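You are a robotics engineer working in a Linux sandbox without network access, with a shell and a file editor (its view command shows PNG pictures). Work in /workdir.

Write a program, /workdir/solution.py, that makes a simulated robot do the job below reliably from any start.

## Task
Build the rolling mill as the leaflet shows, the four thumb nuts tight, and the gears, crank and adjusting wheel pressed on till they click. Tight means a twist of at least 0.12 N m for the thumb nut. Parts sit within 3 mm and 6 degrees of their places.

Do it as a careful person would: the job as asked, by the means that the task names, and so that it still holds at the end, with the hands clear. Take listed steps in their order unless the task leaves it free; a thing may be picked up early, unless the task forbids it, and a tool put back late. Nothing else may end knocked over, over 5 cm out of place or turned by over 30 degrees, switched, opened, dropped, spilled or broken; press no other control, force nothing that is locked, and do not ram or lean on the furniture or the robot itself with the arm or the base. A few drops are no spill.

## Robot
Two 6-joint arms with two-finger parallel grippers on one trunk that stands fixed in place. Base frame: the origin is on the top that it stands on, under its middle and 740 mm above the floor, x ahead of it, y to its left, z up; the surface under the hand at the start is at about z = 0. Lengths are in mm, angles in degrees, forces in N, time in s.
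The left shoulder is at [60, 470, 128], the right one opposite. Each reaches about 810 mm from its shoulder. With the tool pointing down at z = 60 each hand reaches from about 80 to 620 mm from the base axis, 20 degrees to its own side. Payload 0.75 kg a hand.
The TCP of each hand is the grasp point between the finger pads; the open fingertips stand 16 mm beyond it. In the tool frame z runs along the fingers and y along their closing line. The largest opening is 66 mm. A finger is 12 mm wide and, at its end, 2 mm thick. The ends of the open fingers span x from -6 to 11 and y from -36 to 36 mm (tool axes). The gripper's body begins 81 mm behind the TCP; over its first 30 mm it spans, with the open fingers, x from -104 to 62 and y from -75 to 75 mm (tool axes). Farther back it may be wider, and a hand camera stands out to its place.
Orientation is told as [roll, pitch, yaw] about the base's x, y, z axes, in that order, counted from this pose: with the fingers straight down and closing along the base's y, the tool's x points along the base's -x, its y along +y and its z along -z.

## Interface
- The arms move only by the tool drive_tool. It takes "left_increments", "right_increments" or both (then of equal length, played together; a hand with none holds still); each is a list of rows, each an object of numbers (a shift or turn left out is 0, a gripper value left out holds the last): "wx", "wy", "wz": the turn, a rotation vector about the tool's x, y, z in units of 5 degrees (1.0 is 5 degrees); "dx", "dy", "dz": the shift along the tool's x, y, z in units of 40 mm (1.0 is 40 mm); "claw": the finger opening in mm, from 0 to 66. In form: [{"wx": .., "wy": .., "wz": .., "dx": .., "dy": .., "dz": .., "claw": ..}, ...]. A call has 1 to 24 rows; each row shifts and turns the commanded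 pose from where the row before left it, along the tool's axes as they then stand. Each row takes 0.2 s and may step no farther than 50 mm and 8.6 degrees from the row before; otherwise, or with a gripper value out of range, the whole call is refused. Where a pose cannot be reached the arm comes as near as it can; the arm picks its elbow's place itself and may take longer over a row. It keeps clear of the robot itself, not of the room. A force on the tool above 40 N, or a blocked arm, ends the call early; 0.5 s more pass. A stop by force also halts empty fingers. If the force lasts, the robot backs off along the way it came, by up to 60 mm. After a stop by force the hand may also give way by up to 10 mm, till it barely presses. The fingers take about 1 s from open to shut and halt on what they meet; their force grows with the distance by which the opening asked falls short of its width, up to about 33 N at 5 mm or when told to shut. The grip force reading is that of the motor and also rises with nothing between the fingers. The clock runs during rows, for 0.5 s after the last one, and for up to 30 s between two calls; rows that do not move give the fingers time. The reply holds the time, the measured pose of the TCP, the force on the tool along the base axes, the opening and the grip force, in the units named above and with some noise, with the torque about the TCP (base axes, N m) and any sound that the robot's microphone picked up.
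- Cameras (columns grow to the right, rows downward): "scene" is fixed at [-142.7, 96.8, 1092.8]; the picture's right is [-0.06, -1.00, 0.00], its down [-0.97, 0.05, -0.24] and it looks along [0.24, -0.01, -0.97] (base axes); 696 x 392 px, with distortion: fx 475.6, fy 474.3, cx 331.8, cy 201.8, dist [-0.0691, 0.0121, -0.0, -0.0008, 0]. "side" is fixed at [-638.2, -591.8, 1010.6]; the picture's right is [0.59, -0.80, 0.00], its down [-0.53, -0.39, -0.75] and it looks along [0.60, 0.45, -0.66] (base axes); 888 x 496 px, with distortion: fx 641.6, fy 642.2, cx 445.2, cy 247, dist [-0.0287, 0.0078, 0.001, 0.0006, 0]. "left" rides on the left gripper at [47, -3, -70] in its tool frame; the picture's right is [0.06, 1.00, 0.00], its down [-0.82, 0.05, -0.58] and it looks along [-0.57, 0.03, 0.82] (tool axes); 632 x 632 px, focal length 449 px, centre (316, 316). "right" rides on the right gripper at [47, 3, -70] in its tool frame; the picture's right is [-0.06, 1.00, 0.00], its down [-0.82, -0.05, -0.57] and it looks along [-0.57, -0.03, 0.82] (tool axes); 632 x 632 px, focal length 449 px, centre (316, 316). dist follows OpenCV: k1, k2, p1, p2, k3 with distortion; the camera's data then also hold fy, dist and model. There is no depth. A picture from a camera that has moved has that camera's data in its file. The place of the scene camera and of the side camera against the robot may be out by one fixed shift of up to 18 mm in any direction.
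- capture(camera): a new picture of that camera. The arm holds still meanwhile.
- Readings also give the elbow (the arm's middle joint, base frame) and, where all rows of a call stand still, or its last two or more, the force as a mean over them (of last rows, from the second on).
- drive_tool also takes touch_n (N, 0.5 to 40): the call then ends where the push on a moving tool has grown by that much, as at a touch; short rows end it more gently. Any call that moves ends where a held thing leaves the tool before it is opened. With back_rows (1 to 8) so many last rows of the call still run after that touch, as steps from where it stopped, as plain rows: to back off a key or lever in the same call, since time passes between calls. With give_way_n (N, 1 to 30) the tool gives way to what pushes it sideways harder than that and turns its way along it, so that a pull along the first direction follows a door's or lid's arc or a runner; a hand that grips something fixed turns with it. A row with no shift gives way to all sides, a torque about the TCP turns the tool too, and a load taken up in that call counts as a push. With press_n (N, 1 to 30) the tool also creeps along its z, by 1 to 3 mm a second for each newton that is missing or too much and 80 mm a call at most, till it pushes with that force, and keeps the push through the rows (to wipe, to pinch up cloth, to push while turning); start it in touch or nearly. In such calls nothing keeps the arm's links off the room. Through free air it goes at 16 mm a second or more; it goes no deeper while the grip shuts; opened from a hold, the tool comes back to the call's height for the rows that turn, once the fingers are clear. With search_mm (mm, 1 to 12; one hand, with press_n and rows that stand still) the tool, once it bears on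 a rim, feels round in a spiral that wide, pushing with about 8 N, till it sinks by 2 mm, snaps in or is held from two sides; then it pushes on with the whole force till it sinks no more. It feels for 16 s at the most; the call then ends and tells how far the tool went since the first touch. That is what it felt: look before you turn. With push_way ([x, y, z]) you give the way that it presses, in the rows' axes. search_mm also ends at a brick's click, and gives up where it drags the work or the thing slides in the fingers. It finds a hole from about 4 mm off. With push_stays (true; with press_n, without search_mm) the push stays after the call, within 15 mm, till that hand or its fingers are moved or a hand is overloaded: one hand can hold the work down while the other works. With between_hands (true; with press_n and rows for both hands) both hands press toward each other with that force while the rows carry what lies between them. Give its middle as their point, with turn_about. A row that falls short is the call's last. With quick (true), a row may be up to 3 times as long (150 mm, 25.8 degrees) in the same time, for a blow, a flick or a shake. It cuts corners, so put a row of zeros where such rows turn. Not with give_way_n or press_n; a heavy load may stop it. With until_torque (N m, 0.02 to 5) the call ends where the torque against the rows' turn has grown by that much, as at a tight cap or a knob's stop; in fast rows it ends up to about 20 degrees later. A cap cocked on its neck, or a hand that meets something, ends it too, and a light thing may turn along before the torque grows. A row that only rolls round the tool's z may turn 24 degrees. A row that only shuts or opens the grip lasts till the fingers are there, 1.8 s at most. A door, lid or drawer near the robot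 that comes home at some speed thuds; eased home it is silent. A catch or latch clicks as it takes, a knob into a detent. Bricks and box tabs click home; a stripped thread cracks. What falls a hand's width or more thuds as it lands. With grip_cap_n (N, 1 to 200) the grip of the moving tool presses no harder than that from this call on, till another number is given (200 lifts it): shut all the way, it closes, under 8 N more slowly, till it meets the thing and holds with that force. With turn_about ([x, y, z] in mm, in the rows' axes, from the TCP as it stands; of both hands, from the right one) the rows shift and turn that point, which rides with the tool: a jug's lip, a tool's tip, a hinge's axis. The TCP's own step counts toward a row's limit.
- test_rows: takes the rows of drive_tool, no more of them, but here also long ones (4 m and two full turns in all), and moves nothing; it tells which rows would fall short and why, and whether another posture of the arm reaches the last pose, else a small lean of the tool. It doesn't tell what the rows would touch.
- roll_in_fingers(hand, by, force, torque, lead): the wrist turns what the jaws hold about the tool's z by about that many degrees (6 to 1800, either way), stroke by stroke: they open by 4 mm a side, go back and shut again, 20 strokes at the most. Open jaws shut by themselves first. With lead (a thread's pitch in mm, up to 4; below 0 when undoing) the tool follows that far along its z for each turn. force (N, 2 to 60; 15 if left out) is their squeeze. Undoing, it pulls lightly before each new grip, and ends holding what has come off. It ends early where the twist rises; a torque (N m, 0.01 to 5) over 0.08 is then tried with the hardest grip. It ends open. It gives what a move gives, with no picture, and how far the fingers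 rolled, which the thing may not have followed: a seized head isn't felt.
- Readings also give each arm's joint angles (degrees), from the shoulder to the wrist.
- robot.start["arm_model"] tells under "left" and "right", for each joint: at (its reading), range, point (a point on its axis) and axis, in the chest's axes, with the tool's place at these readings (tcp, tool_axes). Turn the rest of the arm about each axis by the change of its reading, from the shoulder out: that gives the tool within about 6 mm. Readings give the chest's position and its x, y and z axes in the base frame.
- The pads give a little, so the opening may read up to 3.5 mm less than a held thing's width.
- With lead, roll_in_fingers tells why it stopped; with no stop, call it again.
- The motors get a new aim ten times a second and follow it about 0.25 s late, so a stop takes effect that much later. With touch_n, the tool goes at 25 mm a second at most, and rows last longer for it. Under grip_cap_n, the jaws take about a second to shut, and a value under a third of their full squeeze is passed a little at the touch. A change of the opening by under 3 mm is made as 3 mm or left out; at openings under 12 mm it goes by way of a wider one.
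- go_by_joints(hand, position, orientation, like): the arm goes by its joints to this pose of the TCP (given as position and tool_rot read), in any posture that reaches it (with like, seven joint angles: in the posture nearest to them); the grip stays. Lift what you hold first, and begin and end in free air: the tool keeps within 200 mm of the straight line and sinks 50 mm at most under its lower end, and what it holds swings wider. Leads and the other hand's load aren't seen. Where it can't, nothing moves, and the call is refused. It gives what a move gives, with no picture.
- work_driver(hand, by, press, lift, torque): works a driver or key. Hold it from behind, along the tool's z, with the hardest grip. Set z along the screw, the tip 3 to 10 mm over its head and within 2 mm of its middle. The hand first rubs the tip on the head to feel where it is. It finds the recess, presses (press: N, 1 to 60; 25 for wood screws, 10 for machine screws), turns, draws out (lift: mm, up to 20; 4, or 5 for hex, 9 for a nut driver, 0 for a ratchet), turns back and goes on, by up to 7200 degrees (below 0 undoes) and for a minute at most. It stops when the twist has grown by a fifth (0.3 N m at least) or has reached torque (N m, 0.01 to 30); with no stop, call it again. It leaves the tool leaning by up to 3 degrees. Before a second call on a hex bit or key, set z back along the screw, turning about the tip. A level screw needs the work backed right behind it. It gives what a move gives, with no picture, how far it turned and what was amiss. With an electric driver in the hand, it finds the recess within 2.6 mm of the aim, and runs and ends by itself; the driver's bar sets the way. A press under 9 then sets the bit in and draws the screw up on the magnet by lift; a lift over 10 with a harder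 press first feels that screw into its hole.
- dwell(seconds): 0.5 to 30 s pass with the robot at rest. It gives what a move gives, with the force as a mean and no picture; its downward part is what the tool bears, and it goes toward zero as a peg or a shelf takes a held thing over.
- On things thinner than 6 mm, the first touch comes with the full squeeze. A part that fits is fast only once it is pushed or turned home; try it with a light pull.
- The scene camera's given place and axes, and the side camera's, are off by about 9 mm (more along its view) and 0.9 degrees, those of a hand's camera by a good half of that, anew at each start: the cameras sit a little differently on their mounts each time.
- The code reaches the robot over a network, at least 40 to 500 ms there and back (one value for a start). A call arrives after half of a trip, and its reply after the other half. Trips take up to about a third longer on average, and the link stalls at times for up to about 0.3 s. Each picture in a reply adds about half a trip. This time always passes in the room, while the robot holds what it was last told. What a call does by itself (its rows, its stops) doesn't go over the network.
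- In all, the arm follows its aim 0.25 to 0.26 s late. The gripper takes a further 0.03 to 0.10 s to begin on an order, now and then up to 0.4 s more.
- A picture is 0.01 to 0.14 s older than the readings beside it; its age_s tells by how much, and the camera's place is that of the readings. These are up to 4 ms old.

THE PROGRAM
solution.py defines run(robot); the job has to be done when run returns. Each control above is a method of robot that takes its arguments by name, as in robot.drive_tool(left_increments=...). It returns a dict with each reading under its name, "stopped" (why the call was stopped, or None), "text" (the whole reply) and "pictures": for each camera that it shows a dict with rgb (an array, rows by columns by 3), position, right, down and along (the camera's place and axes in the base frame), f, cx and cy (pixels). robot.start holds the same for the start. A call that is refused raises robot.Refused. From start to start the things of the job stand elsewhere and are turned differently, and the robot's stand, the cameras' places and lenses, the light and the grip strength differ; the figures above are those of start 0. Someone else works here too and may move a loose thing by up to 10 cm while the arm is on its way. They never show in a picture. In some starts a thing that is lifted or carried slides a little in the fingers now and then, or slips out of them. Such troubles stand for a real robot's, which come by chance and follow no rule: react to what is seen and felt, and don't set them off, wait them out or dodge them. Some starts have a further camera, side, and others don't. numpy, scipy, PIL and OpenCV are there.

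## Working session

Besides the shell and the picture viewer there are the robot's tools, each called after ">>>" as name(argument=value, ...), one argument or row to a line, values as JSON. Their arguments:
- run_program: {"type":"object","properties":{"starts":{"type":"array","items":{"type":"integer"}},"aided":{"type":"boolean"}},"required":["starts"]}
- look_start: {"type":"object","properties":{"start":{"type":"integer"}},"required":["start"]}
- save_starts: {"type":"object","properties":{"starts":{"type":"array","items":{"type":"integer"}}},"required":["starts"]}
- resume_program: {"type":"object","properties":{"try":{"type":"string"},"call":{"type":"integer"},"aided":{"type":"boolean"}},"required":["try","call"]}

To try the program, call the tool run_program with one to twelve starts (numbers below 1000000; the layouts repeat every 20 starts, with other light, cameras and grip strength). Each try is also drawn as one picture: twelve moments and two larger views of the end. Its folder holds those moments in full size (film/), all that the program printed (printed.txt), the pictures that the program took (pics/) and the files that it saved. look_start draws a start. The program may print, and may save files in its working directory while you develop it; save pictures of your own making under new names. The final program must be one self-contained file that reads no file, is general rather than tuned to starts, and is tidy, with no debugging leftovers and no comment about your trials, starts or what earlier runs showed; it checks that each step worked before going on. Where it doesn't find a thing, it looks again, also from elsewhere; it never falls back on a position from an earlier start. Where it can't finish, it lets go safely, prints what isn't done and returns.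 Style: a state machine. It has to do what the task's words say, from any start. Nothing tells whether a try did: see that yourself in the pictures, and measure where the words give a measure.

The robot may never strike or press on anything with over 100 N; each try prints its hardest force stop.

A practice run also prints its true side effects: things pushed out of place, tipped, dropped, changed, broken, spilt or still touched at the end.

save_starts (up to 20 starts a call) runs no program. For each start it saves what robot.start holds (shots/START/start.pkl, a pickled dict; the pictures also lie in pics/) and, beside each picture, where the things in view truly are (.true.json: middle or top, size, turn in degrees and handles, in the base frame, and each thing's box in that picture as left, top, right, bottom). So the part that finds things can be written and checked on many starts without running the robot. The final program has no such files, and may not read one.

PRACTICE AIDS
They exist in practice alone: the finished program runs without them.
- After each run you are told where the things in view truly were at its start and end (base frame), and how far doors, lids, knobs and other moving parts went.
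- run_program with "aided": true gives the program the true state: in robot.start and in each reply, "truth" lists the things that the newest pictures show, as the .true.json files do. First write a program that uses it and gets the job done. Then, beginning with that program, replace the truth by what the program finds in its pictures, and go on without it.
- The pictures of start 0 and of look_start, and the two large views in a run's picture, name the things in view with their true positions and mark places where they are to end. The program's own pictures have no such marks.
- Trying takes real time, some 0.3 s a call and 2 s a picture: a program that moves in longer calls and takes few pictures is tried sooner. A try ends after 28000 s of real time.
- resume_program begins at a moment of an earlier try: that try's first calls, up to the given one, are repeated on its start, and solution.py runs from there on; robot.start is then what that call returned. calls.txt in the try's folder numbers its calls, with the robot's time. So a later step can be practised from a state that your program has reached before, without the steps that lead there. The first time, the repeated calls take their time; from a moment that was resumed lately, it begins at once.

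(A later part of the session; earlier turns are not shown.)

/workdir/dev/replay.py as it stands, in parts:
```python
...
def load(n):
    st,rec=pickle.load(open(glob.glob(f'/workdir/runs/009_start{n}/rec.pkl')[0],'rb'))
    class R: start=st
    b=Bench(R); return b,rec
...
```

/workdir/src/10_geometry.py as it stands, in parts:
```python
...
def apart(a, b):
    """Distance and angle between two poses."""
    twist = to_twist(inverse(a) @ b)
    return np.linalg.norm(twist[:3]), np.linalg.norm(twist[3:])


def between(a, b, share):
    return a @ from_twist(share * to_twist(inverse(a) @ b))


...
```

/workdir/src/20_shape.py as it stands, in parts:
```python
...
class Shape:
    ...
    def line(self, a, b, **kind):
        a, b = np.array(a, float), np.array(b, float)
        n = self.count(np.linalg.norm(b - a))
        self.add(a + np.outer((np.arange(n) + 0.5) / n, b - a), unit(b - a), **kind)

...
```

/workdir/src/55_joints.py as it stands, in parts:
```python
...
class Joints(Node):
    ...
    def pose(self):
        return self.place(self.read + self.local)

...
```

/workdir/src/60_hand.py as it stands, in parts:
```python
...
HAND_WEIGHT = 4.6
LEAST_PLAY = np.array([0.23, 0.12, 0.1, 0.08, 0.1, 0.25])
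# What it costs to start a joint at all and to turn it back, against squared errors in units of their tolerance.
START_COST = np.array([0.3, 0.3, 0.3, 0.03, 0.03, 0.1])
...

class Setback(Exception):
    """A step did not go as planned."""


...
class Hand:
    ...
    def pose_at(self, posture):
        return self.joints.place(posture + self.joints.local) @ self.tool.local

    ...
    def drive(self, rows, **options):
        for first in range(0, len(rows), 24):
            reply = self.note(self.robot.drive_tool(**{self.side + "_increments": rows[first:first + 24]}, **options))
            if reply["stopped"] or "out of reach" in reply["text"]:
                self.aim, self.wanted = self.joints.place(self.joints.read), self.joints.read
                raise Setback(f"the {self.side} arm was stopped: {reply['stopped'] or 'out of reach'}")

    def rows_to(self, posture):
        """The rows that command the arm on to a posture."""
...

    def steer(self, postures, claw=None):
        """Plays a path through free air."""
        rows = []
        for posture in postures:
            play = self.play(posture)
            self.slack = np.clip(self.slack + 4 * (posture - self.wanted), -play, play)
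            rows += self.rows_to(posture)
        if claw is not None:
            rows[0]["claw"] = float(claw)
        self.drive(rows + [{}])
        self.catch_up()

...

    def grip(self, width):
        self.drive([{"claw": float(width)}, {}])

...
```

View /workdir/start0/pics/000_side.png

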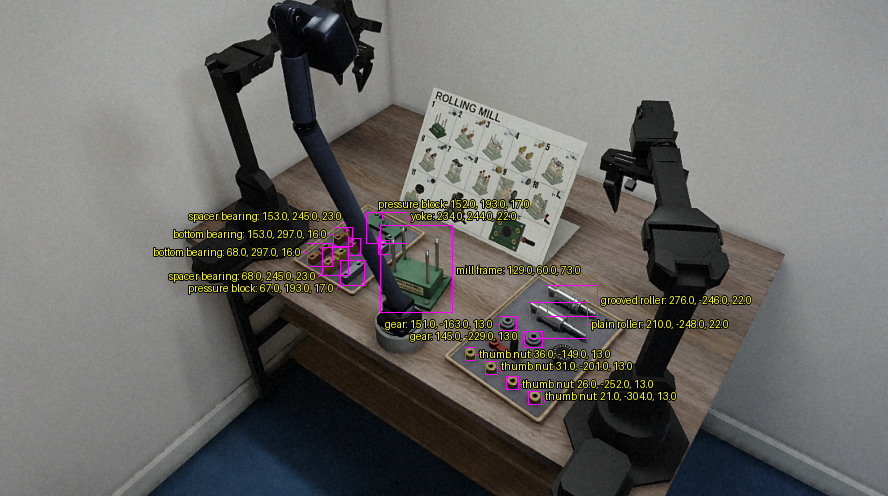

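```bash
cd /workdir; ls runs | tail -40; ls pics shots | head -60; ls runs/010_start20; cat runs/010_start20/log.txt | tail -120 | cut -c1-200
```

```text
002_start3
003_start0
004_start8
005_start8
006_start8
007_start8
008_start0
008_start1
009_start20
009_start23
009_start24
009_start26
009_start29
009_start33
009_start35
009_start38
010_start20
010_start23
010_start26
010_start38
011_start20
011_start26
012_start20
013_start20
014_start20
014_start26
015_start20
016_start20
016_start23
016_start26
pics:
a.png
b.png
leaf.png
m0.png
m12.png
m18.png
m6.png

shots:
0
1
10
11
12
13
14
15
16
17
18
19
2
3
4
5
6
7
8
9
arm.pkl
calls.txt
film
film.png
log.txt
pics
printed.txt
solution.py
v0005.jpg
v0007.jpg
v0009.jpg
v0012.jpg
v0015.jpg
v0017.jpg
v0019.jpg
v0021.jpg
v0024.jpg
v0026.jpg
v0028.jpg
v0031.jpg
v0045.jpg
v0047.jpg
v0053.jpg
v0065.jpg
v0069.jpg
v0072.jpg
v0075.jpg
v0080.jpg
v0082.jpg
v0094.jpg
v0096.jpg
v0107.jpg
v0118.jpg
v0131.jpg
v0135.jpg
v0139.jpg
v0142.jpg
v0156.jpg
v0158.jpg
v0180.jpg
v0191.jpg
v0194.jpg
v0205.jpg
v0208.jpg
[  55  279]      feed lag [ 0.84  0.22 -0.79] dq [-0.09  0.31 -0.33 -0.03  0.45 -0.12] F [0.8, -0.9, 0.9]
[  55  279]    feed short 0.8
[  56  282]      feed lag [ 0.6   0.88 -2.48] dq [-0.04  0.22  0.14 -0.12  0.08 -0.01] F [0.0, -0.4, 3.6]
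[  57  285]      feed lag [ 0.75  0.56 -1.13] dq [-0.05  0.12  0.03 -0.12  0.09 -0.01] F [-1.0, 0.6, 1.5]
[  58  288]      feed lag [ 0.49  0.83 -0.4 ] dq [-0.03  0.04  0.02 -0.11  0.18 -0.06] F [-1.4, -0.7, 0.9]
[  59  291]      feed lag [ 0.54  0.69 -1.67] dq [-0.04  0.13  0.13 -0.09 -0.01 -0.04] F [-1.0, 0.0, 1.2]
[  60  294]      feed lag [ 0.47  0.95 -0.84] dq [-0.05  0.04  0.1  -0.08  0.1  -0.12] F [-0.5, 0.1, 2.4]
[  61  298]      feed lag [ 0.27  0.72 -0.83] dq [ 0.01  0.22 -0.18 -0.15  0.41 -0.01] F [-0.8, -1.3, 0.6]
[  62  301]      feed lag [0.5  0.88 0.73] dq [-0.02 -0.1   0.01 -0.14  0.23 -0.21] F [-0.3, -0.1, 0.1]
[  63  304]      feed lag [ 0.34  0.92 -2.63] dq [-0.01  0.06  0.45 -0.12 -0.45 -0.05] F [-0.8, 2.0, 9.9]
[  63  304]    feed short 2.6
[  64  306]      feed lag [ 0.23  1.02 -4.64] dq [-0.    0.24  0.56 -0.12 -0.65 -0.04] F [-0.1, -1.6, 12.5]
[  64  306]    feed short 4.7
[  65  308]    sight l bottom bearing True 0.56  517 [ 0.08 -0.03 -0.08 -0.31 -0.36 -0.15]
[  65  308]    sight l frame True 0.61  983 [ 0.26 -0.13 -0.21  0.1  -0.04  0.09]
[  65  308] == release bottom bearing inhand [ 0.51 -0.09  0.43  0.49  0.29 -0.15] off seat [ 0.82  0.08  3.18 -0.4  -0.48 -0.09]
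[  66  312]    grip 28 -> 27.9 0.1
[  67  315] == check bottom bearing  off seat [0. 0. 0. 0. 0. 0.]
[  68  317]    grip 66 -> 65.8 0.1
[  69  318]    sight l frame True 0.62 2639 [ 0.17 -0.38  0.21 -0.11 -0.03 -0.06]
[  69  318]    sight l bottom bearing True 0.60  679 [ 0.51 -0.03 -0.09  0.41  0.15  0.09]
[  69  318] == choose bottom bearing  off seat [ 0.36 -0.03 -0.09  0.4   0.19  0.1 ]
[  69  318] == reach bottom bearing 
[  71  326]    travel l [ 69.8  294.96  97.23] off [-1.11  1.71 -3.55 -1.38  0.25 -0.76] q [ 87. -31. 144.  -2.  67. -91.]
[  72  328]    sight l bottom bearing True 0.71  967 [-0.6   0.39 -1.1   0.36  0.06  0.31]
[  74  331]    settle l [ 0.33  0.98 -6.44 -0.01  0.01  0.17] -> [ 0.35 -0.05  0.59  0.09 -0.04  0.21] 1 calls; play [0.18 0.35 0.51 0.06 0.14 0.03] lead [-0.29 -0.64 -0.73  0.05  0.69 -0.72]
[  75  332]    sight l bottom bearing True 0.69 1097 [ 0.17  0.07 -0.64  0.06  0.07 -0.03]
[  77  335]    settle l [-0.19  0.84 -4.08  0.05  0.06  0.34] -> [-0.32 -0.42  0.16  0.16  0.08  0.  ] 1 calls; play [0.26 0.35 0.51 0.11 0.14 0.03] lead [-0.56 -0.9  -0.54  0.2   0.56 -0.86]
[  77  335] == grasp bottom bearing 
[  78  339]    grip 0 -> 17.9 31.2
[  80  346]    sight l bottom bearing True 0.68  930 [-0.14 -1.29  0.06 -0.    0.03  0.22]
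[  80  346] == carry bottom bearing inhand [-1.25 -0.12 -0.07  0.03 -0.   -0.22]
[  81  353]    travel l [121.91  96.27 193.69] off [2.34 0.51 2.72 0.65 0.12 0.27] q [ 81.   5.  92.  -2.  86. -88.]
[  81  353] == align bottom bearing inhand [-1.25 -0.12 -0.07  0.03 -0.   -0.22]
[  82  355]    sight l bottom bearing True 0.62  930 [ 0.02 -0.05 -0.03  0.12  0.05  0.14]
[  82  355]    sight l frame True 0.57 1529 [ 0.46  0.41  0.31 -0.04 -0.1  -0.  ]
[  82  355]    sight l bottom bearing True 0.70  762 [ 0.29  0.2  -0.34  0.07 -0.65  0.16]
[  93  380]    settle l [ 1.16 -0.07 -3.86  0.31  0.05 -0.06] -> [-0.29  0.19  0.31  0.01 -0.03  0.01] 10 calls; play [0.21 0.43 0.39 0.14 0.04 0.03] lead [-0.03 -1.27 -0.67 -0.03  0.24 -0.3 ]
[  94  382]    sight l bottom bearing True 0.65  925 [ 0.01  0.01 -0.    0.04 -0.02 -0.01]
[  94  382]    sight l frame True 0.57 1482 [ 0.    0.12  0.28 -0.02  0.08 -0.02]
[  94  382]    sight l bottom bearing True 0.72  844 [ 0.1   0.1  -0.26 -0.01 -0.11  0.12]
[  95  385]    settle l [ 1.32 -0.17  0.54 -0.02  0.13 -0.02] -> [-0.11 -0.28 -0.07 -0.04  0.02 -0.07] 1 calls; play [0.21 0.43 0.42 0.14 0.06 0.03] lead [-0.06 -1.19 -0.73 -0.03  0.27 -0.36]
[  96  387]    sight l bottom bearing True 0.65  930 [ 0.01  0.    0.03  0.04 -0.08 -0.04]
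[  96  387]    sight l frame True 0.57 1490 [ 0.12  0.04  0.21 -0.   -0.01  0.04]
[  96  388]    sight l bottom bearing True 0.71  837 [ 0.19  0.08 -0.13  0.04 -0.06  0.07]
[ 106  408]    settle l [ 1.38 -0.11 -0.64 -0.35  0.18 -0.05] -> [-0.31  0.26  1.36 -0.01 -0.05 -0.21] 10 calls; play [0.25 0.52 0.52 0.08 0.03 0.2 ] lead [-0.04 -1.06 -0.97 -0.01  0.29 -0.38]
[ 107  410]    sight l bottom bearing True 0.63  922 [ 0.06  0.02 -0.01 -0.12 -0.14  0.03]
[ 107  410]    sight l frame True 0.56 1482 [-0.33  0.09  0.19  0.02  0.03  0.03]
[ 107  410]    sight l bottom bearing True 0.69  856 [-0.15  0.07 -0.15  0.04 -0.03  0.03]
[ 117  431]    settle l [ 1.58  0.27  1.15 -0.12 -0.1  -0.28] -> [ 0.11 -1.44 -0.46  0.36  0.2  -0.12] 10 calls; play [0.22 0.51 0.25 0.05 0.03 0.22] lead [ 0.06 -0.8  -0.83  0.18  0.14 -0.39]
[ 118  432]    sight l bottom bearing True 0.64  925 [-0.02  0.05  0.04  0.1   0.14  0.02]
[ 118  432]    sight l frame True 0.54 1430 [-0.12  0.07  0.1   0.05  0.06 -0.  ]
[ 118  432]    sight l bottom bearing True 0.70  850 [ 0.02 -0.01 -0.26 -0.03 -0.05  0.03]
[ 118  432] == lower bottom bearing inhand [-1.34 -0.08 -0.08  0.    0.19 -0.35] off seat [-1.8   1.93 98.79  0.34  0.49  0.14]
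[ 119  435]      feed lag [ 0.3   2.15 -0.71] dq [-0.   -0.13  0.31 -0.18  0.18  0.08] F [0.2, -1.2, 1.4]
[ 120  438]      feed lag [ 0.02  2.18 -1.73] dq [-0.02 -0.21  0.61 -0.08 -0.21 -0.12] F [0.9, -1.6, 1.2]
[ 121  440]      feed lag [ 0.55  1.71 -3.26] dq [-0.08 -0.21  0.91 -0.09 -0.76 -0.13] F [-0.6, 0.9, 8.1]
[ 121  440]    feed short 2.9
[ 122  443]      feed lag [ 1.09  0.99 -1.42] dq [-0.09 -0.25  0.6  -0.18 -0.61 -0.1 ] F [-1.0, 0.9, 6.0]
[ 123  447]      feed lag [1.31 0.96 0.42] dq [-0.14 -0.31  0.33 -0.16 -0.27 -0.03] F [-0.6, 0.0, 1.3]
[ 124  451]      feed lag [ 1.4   1.14 -0.19] dq [-0.02 -0.17  0.27 -0.44 -0.13  0.12] F [-0.4, 0.5, 1.8]
[ 125  455]      feed lag [1.2  1.22 1.05] dq [ 0.05 -0.33  0.22 -0.52 -0.03  0.25] F [-0.4, 1.2, 1.7]
[ 126  458]      feed lag [0.8  1.07 0.8 ] dq [ 0.04 -0.24  0.16 -0.39  0.05  0.25] F [-0.4, 2.0, 2.1]
[ 127  462]      feed lag [1.11 1.02 0.76] dq [-0.01 -0.34  0.31 -0.37 -0.21  0.01] F [-1.1, 1.1, 1.4]
[ 128  465]      feed lag [1.1  1.09 1.62] dq [ 0.03 -0.54  0.41 -0.46 -0.3   0.13] F [-1.7, 1.8, 1.8]
[ 129  469]      feed lag [1.3  1.23 0.26] dq [-0.02 -0.44  0.57 -0.43 -0.56  0.13] F [-1.6, 1.5, 6.7]
[ 129  469]    feed short -0.3
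[ 130  471]      feed lag [ 1.29  1.33 -1.54] dq [-0.02 -0.23  0.67 -0.43 -0.76  0.12] F [-2.4, 1.4, 10.3]
[ 130  471]    feed short 1.6
[ 131  473]    sight l bottom bearing True 0.59  447 [-0.04  0.   -0.32 -0.07  0.25 -0.14]
[ 131  473]    sight l frame True 0.53  737 [ 0.16  0.29 -0.15  0.01 -0.05  0.01]
[ 131  473] == release bottom bearing inhand [-1.31 -0.04  0.15  0.24  0.11 -0.21] off seat [ 0.42  0.17 -0.43 -0.35  0.62 -0.04]
[ 132  477]    grip 28 -> 27.9 0.1
[ 133  479] == check bottom bearing  off seat [0. 0. 0. 0. 0. 0.]
[ 134  481]    grip 66 -> 65.8 0.1
[ 135  482]    sight l frame True 0.63 2050 [ 0.27  0.13  0.12 -0.02 -0.04  0.01]
[ 135  482]    sight l bottom bearing True 0.54  696 [-0.25  0.74  0.09 -0.24 -0.13  0.06]
[ 135  482] == choose plain roller  off seat [-0.18  0.5   0.03 -0.28 -0.15  0.06]
[ 137  489]    travel l [310. 400. 230.] off [-0.03 -0.48 -4.99  0.26 -1.04  0.2 ] q [ 16. -19. 109.  -2.  91.  18.]
[ 137  489] == reach plain roller 
[ 138  492]    travel r [ 209.67 -233.24  103.9 ] off [ 1.67 -1.42  0.43  0.01  0.13 -0.15] q [ 57. -10. 126.   1.  63. -25.]
[ 139  494]    sight r plain roller True 0.60  961 [ 0.08  1.06 -0.48  0.01  0.34 -0.13]
[ 141  496]    settle r [-1.17  0.04 -6.76 -0.13  0.23 -0.46] -> [ 0.22 -0.93  0.2  -0.21 -0.2   0.69] 1 calls; play [0.28 0.5  0.4  0.15 0.18 0.3 ] lead [ 0.35 -0.61 -0.17 -0.25 -0.28  0.11]
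[ 142  498]    sight r plain roller True 0.65 1108 [-0.37 -0.13 -0.72  0.01  0.27  0.01]
[ 153  511]    settle r [ 1.3   1.08 -2.63  0.09  0.27 -0.48] -> [ 0.66 -0.44  0.67  0.09  0.47  0.11] 10 calls; play [0.27 0.31 0.38 0.03 0.03 0.24] lead [-0.   -0.41 -0.54  0.15 -0.07 -0.13]
[ 153  511] == grasp plain roller 
[ 154  514]    grip 0 -> 31.6 30.9
[ 156  518]    sight r plain roller True 0.67 1060 [-1.41 -0.06  1.41 -0.02 -1.08  0.  ]
[ 156  518] == carry plain roller inhand [-1.57  0.05 -1.33 -0.02  1.09 -0.  ]
[ 157  525]    travel r [130.61  58.57 199.48] off [ 1.31  4.26  0.84 -0.03  0.4  -0.48] q [ 83.  40.  35.   2. 103. -15.]
[ 157  525] == align plain roller inhand [-1.57  0.05 -1.33 -0.02  1.09 -0.  ]
[ 158  528]    sight r plain roller True 0.60 1055 [-0.01  0.   -0.03  0.    0.01 -0.01]
[ 158  528]    sight r frame True 0.79 1088 [ 0.55  0.23  0.67  0.04 -0.07 -0.05]
[ 158  528]    sight r bottom bearing True 0.56  261 [ 0.26 -0.4   0.19  0.01 -0.02  0.03]
[ 168  545]    settle r [  0.44   3.31 -20.21   0.02   0.16  -0.52] -> [-0.34 -1.21  1.28  0.12 -0.09 -0.16] 10 calls; play [0.28 0.54 0.15 0.03 0.03 0.12] lead [ 0.19 -1.97 -0.38 -0.06 -0.3  -0.07]
[ 179  566]    settle r [-0.18  2.65 -4.18  0.02  0.1  -0.47] -> [-0.86  0.62 -0.44  0.15 -0.1   0.02] 10 calls; play [0.25 0.85 0.4  0.23 0.03 0.21] lead [ 0.04 -1.88 -0.78  0.14 -0.24 -0.07]
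[ 180  568]    sight r plain roller True 0.63 1054 [-0.1  -0.01 -0.11 -0.    0.13  0.03]
[ 180  568]    sight r frame True 0.65 1691 [-0.38 -0.31  0.15  0.01 -0.03  0.13]
[ 180  568]    sight r bottom bearing True 0.66  555 [-0.18  0.07  0.52 -0.02 -0.   -0.14]
[ 190  586]    settle r [-0.05 -0.72 -0.27  0.2  -0.25  0.08] -> [ 2.17  1.73  2.55  0.09  0.58 -0.33] 10 calls; play [0.23 0.95 0.23 0.1  0.03 0.33] lead [-0.02 -1.8  -0.79  0.14  0.   -0.13]
[ 191  587]    sight r plain roller True 0.66 1060 [ 0.07 -0.02 -0.   -0.   -0.19  0.  ]
[ 191  587]    sight r frame True 0.64 1667 [-0.2  -0.26 -0.14  0.01  0.06  0.08]
[ 191  587]    sight r bottom bearing True 0.72  662 [-0.11 -0.01  0.34 -0.02  0.07 -0.13]
[ 193  591]    settle r [ 2.26  0.8   2.68  0.1   0.74 -0.37] -> [-0.33 -0.09 -0.16 -0.17 -0.2   0.07] 2 calls; play [0.24 0.95 0.3  0.15 0.03 0.35] lead [ 0.06 -1.75 -0.93 -0.06 -0.08  0.14]
[ 194  593]    sight r plain roller True 0.63 1059 [-0.03 -0.    0.07 -0.    0.13 -0.05]
[ 194  593]    sight r frame True 0.66 1690 [ 0.04 -0.22 -0.13 -0.02 -0.04  0.03]
[ 194  593]    sight r bottom bearing True 0.70  536 [-0.01 -0.05  0.36  0.01 -0.04 -0.08]
[ 204  612]    settle r [-0.01 -1.02 -0.31 -0.08 -0.36  0.12] -> [ 1.05  0.34  2.47 -0.    0.46 -0.07] 10 calls; play [0.21 0.95 0.33 0.14 0.07 0.13] lead [ 0.02 -2.07 -0.87  0.18 -0.22  0.13]
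[ 205  614]    sight r plain roller True 0.67 1059 [ 0.04  0.01 -0.02  0.   -0.09  0.03]
[ 205  614]    sight r frame True 0.64 1705 [ 0.11  0.02 -0.13  0.01 -0.04  0.05]
[ 205  614]    sight r bottom bearing True 0.69  547 [ 0.03  0.15  0.14 -0.03  0.01 -0.01]
[ 205  614] == lower plain roller inhand [-1.59  0.05 -1.3  -0.02  1.09 -0.01] off seat [ 1.17  0.59 16.94  0.06 -0.53  0.06]
[ 206  617]      feed lag [-0.17 -2.88 -2.41] dq [ 0.08 -0.04  0.53 -0.28  0.22 -0.01] F [0.8, 12.6, -4.0]
[ 207  618]      feed lag [-0.16 -2.56 -3.88] dq [ 0.04  0.04  0.67 -0.16 -0.06 -0.01] F [1.6, 9.9, -4.1]
[ 207  618]    feed short 3.3
[ 208  620]    sight r plain roller True 0.64 1058 [-0.27  0.03 -0.3  -0.01  0.32 -0.03]
[ 208  620]    sight r frame True 0.68 1640 [-0.01 -0.02 -0.1   0.01  0.03  0.04]
[ 208  620]    sight r bottom bearing True 0.61  130 [ 0.11 -0.14  0.38  0.14  0.08  0.04]
[ 208  620]    sight r bottom bearing True 0.62  432 [ 0.03  0.05  0.2  -0.01  0.01 -0.08]
[ 208  620] SETBACK the plain roller does not go down
```

```bash
cd /workdir; nproc; free -g | head -2; python3 - <<'EOF'
import re
p='src/60_hand.py'; s=open(p).read()
a=s.index("# What it costs to start a joint"); b=s.index("\n\nclass Setback")
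s=s[:a].rstrip('\n')+'\n'+s[b:]
a=s.index("    def steer(self"); b=s.index("    def grip(self")
s=s[:a]+'''    def steer(self, postures, claw=None, learn=1.0):
        """Plays a path, and learns a share of how far the joints trail at its end."""
        rows = []
        for posture in postures:
            play = self.play(posture)
            self.slack = np.clip(self.slack + 2 * (posture - self.wanted), -play, play)
            rows += self.rows_to(posture)
        if claw is not None:
            rows[0]["claw"] = float(claw)
        self.drive(rows + [{}])
        self.catch_up(learn)

    def catch_up(self, share=1.0):
        trail = share * (self.wanted - self.joints.read)
        self.lead, self.wanted = np.clip(self.lead + trail, -4, 4), self.wanted - trail

    def glide(self, goal, step=15, claw=None, learn=1.0):
        """Goes straight to a pose."""
        start = self.pose_at(self.wanted)
        gap, angle = apart(start, goal)
        count = int(max(gap / step, angle / 6)) + 1
        postures = [self.wanted]
        for k in range(count):
            postures.append(self.posture(between(start, goal, (k + 1) / count), postures[-1]))
            if postures[-1] is None:
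                raise Setback(f"a pose is out of the {self.side} arm's reach")
        self.steer(postures[1:], claw, learn)

    def creep(self, goals):
        """Steps through poses in free air.  The joints stick at rest, so only a steady advance homes in on a line."""
        for goal in goals:
            self.glide(goal, learn=0.6)

    def feed(self, goals, way):
        """Steps through poses in touch with something, till it is held up; tells how far short it stays."""
        for goal in goals:
            self.glide(goal, step=4, learn=0)
            if (goal - self.tool.pose)[:3, 3] @ way > HELD_UP:
                break
        return (goals[-1] - self.tool.pose)[:3, 3] @ way

    def bear(self, force):
        """Stays where it has got to, and presses there with a force."""
        self.wanted, before = self.joints.read, self.force
        rows = []
        for self.force in np.linspace(before, force, 4)[1:]:
            rows += self.rows_to(self.wanted)
        self.drive(rows + [{}, {}])

'''+s[b:]
s=s.replace("LEAST_PLAY = np.array","HELD_UP = 5.5\nLEAST_PLAY = np.array")
open(p,'w').write(s)
EOF
sed -n 1,20p src/60_hand.py; python3 -c "
import json;d=json.load(open('shots/0/pics/000_scene.true.json')) if False else None"; ls shots/0 shots/0/pics; cat runs/010_start20/calls.txt | sed -n 1,12p | cut -c1-200
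```

```text
2
               total        used        free      shared  buff/cache   available
Mem:               3           0           3           0           0           3
# ---------------------------------------------------------------- one arm with its gripper and camera

LENS = shift(47, 0, -70) @ turn(Y, -35.1) @ turn(Z, 90)
LENS_SKEW = 3.43
MOUNT_DOUBT = spread(4, 4, 7, 0.5, 0.5, 0.5)
SLACK_DOUBT = spread(0.5, 0.5, 0.5, 0.12, 0.12, 0.12)
FINGERTIP = 17.0
# A finger's corners: far side at the root, both ends of the tip, and the outer edge that faces the camera.
FINGER = np.array([(-23.6, 6.2, -44), (-1.1, -0.1, 17.6), (7.6, -0.1, 17.6), (8.7, 1.9, 17.6), (15, 15.8, -14)])
BODY = np.array([(x, y, -98, 20) for x in (-18, 8) for y in range(-58, 59, 29)]
                + [(0, 0, -135, 40), (0, 0, -170, 38), (0, 0, -205, 45), (-55, 0, -118, 26), (-88, 0, -118, 30),
                   (49, 0, -72, 14)])
HAND_WEIGHT = 4.6
HELD_UP = 5.5
LEAST_PLAY = np.array([0.23, 0.12, 0.1, 0.08, 0.1, 0.25])


class Setback(Exception):
    """A step did not go as planned."""

shots/0:
pics
start.pkl

shots/0/pics:
000_left.json
000_left.png
000_left.true.json
000_right.json
000_right.png
000_right.true.json
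000_scene.json
000_scene.png
000_scene.true.json
000_side.json
000_side.png
000_side.true.json
1 1.0 s go_by_joints
2 2.1 s go_by_joints
3 4.3 s drive_tool
4 8.5 s drive_tool
5 8.8 s capture
6 18.9 s drive_tool
7 19.1 s capture
8 23.3 s drive_tool
9 23.6 s capture
10 29.6 s drive_tool
11 30.6 s drive_tool
12 30.9 s capture
```

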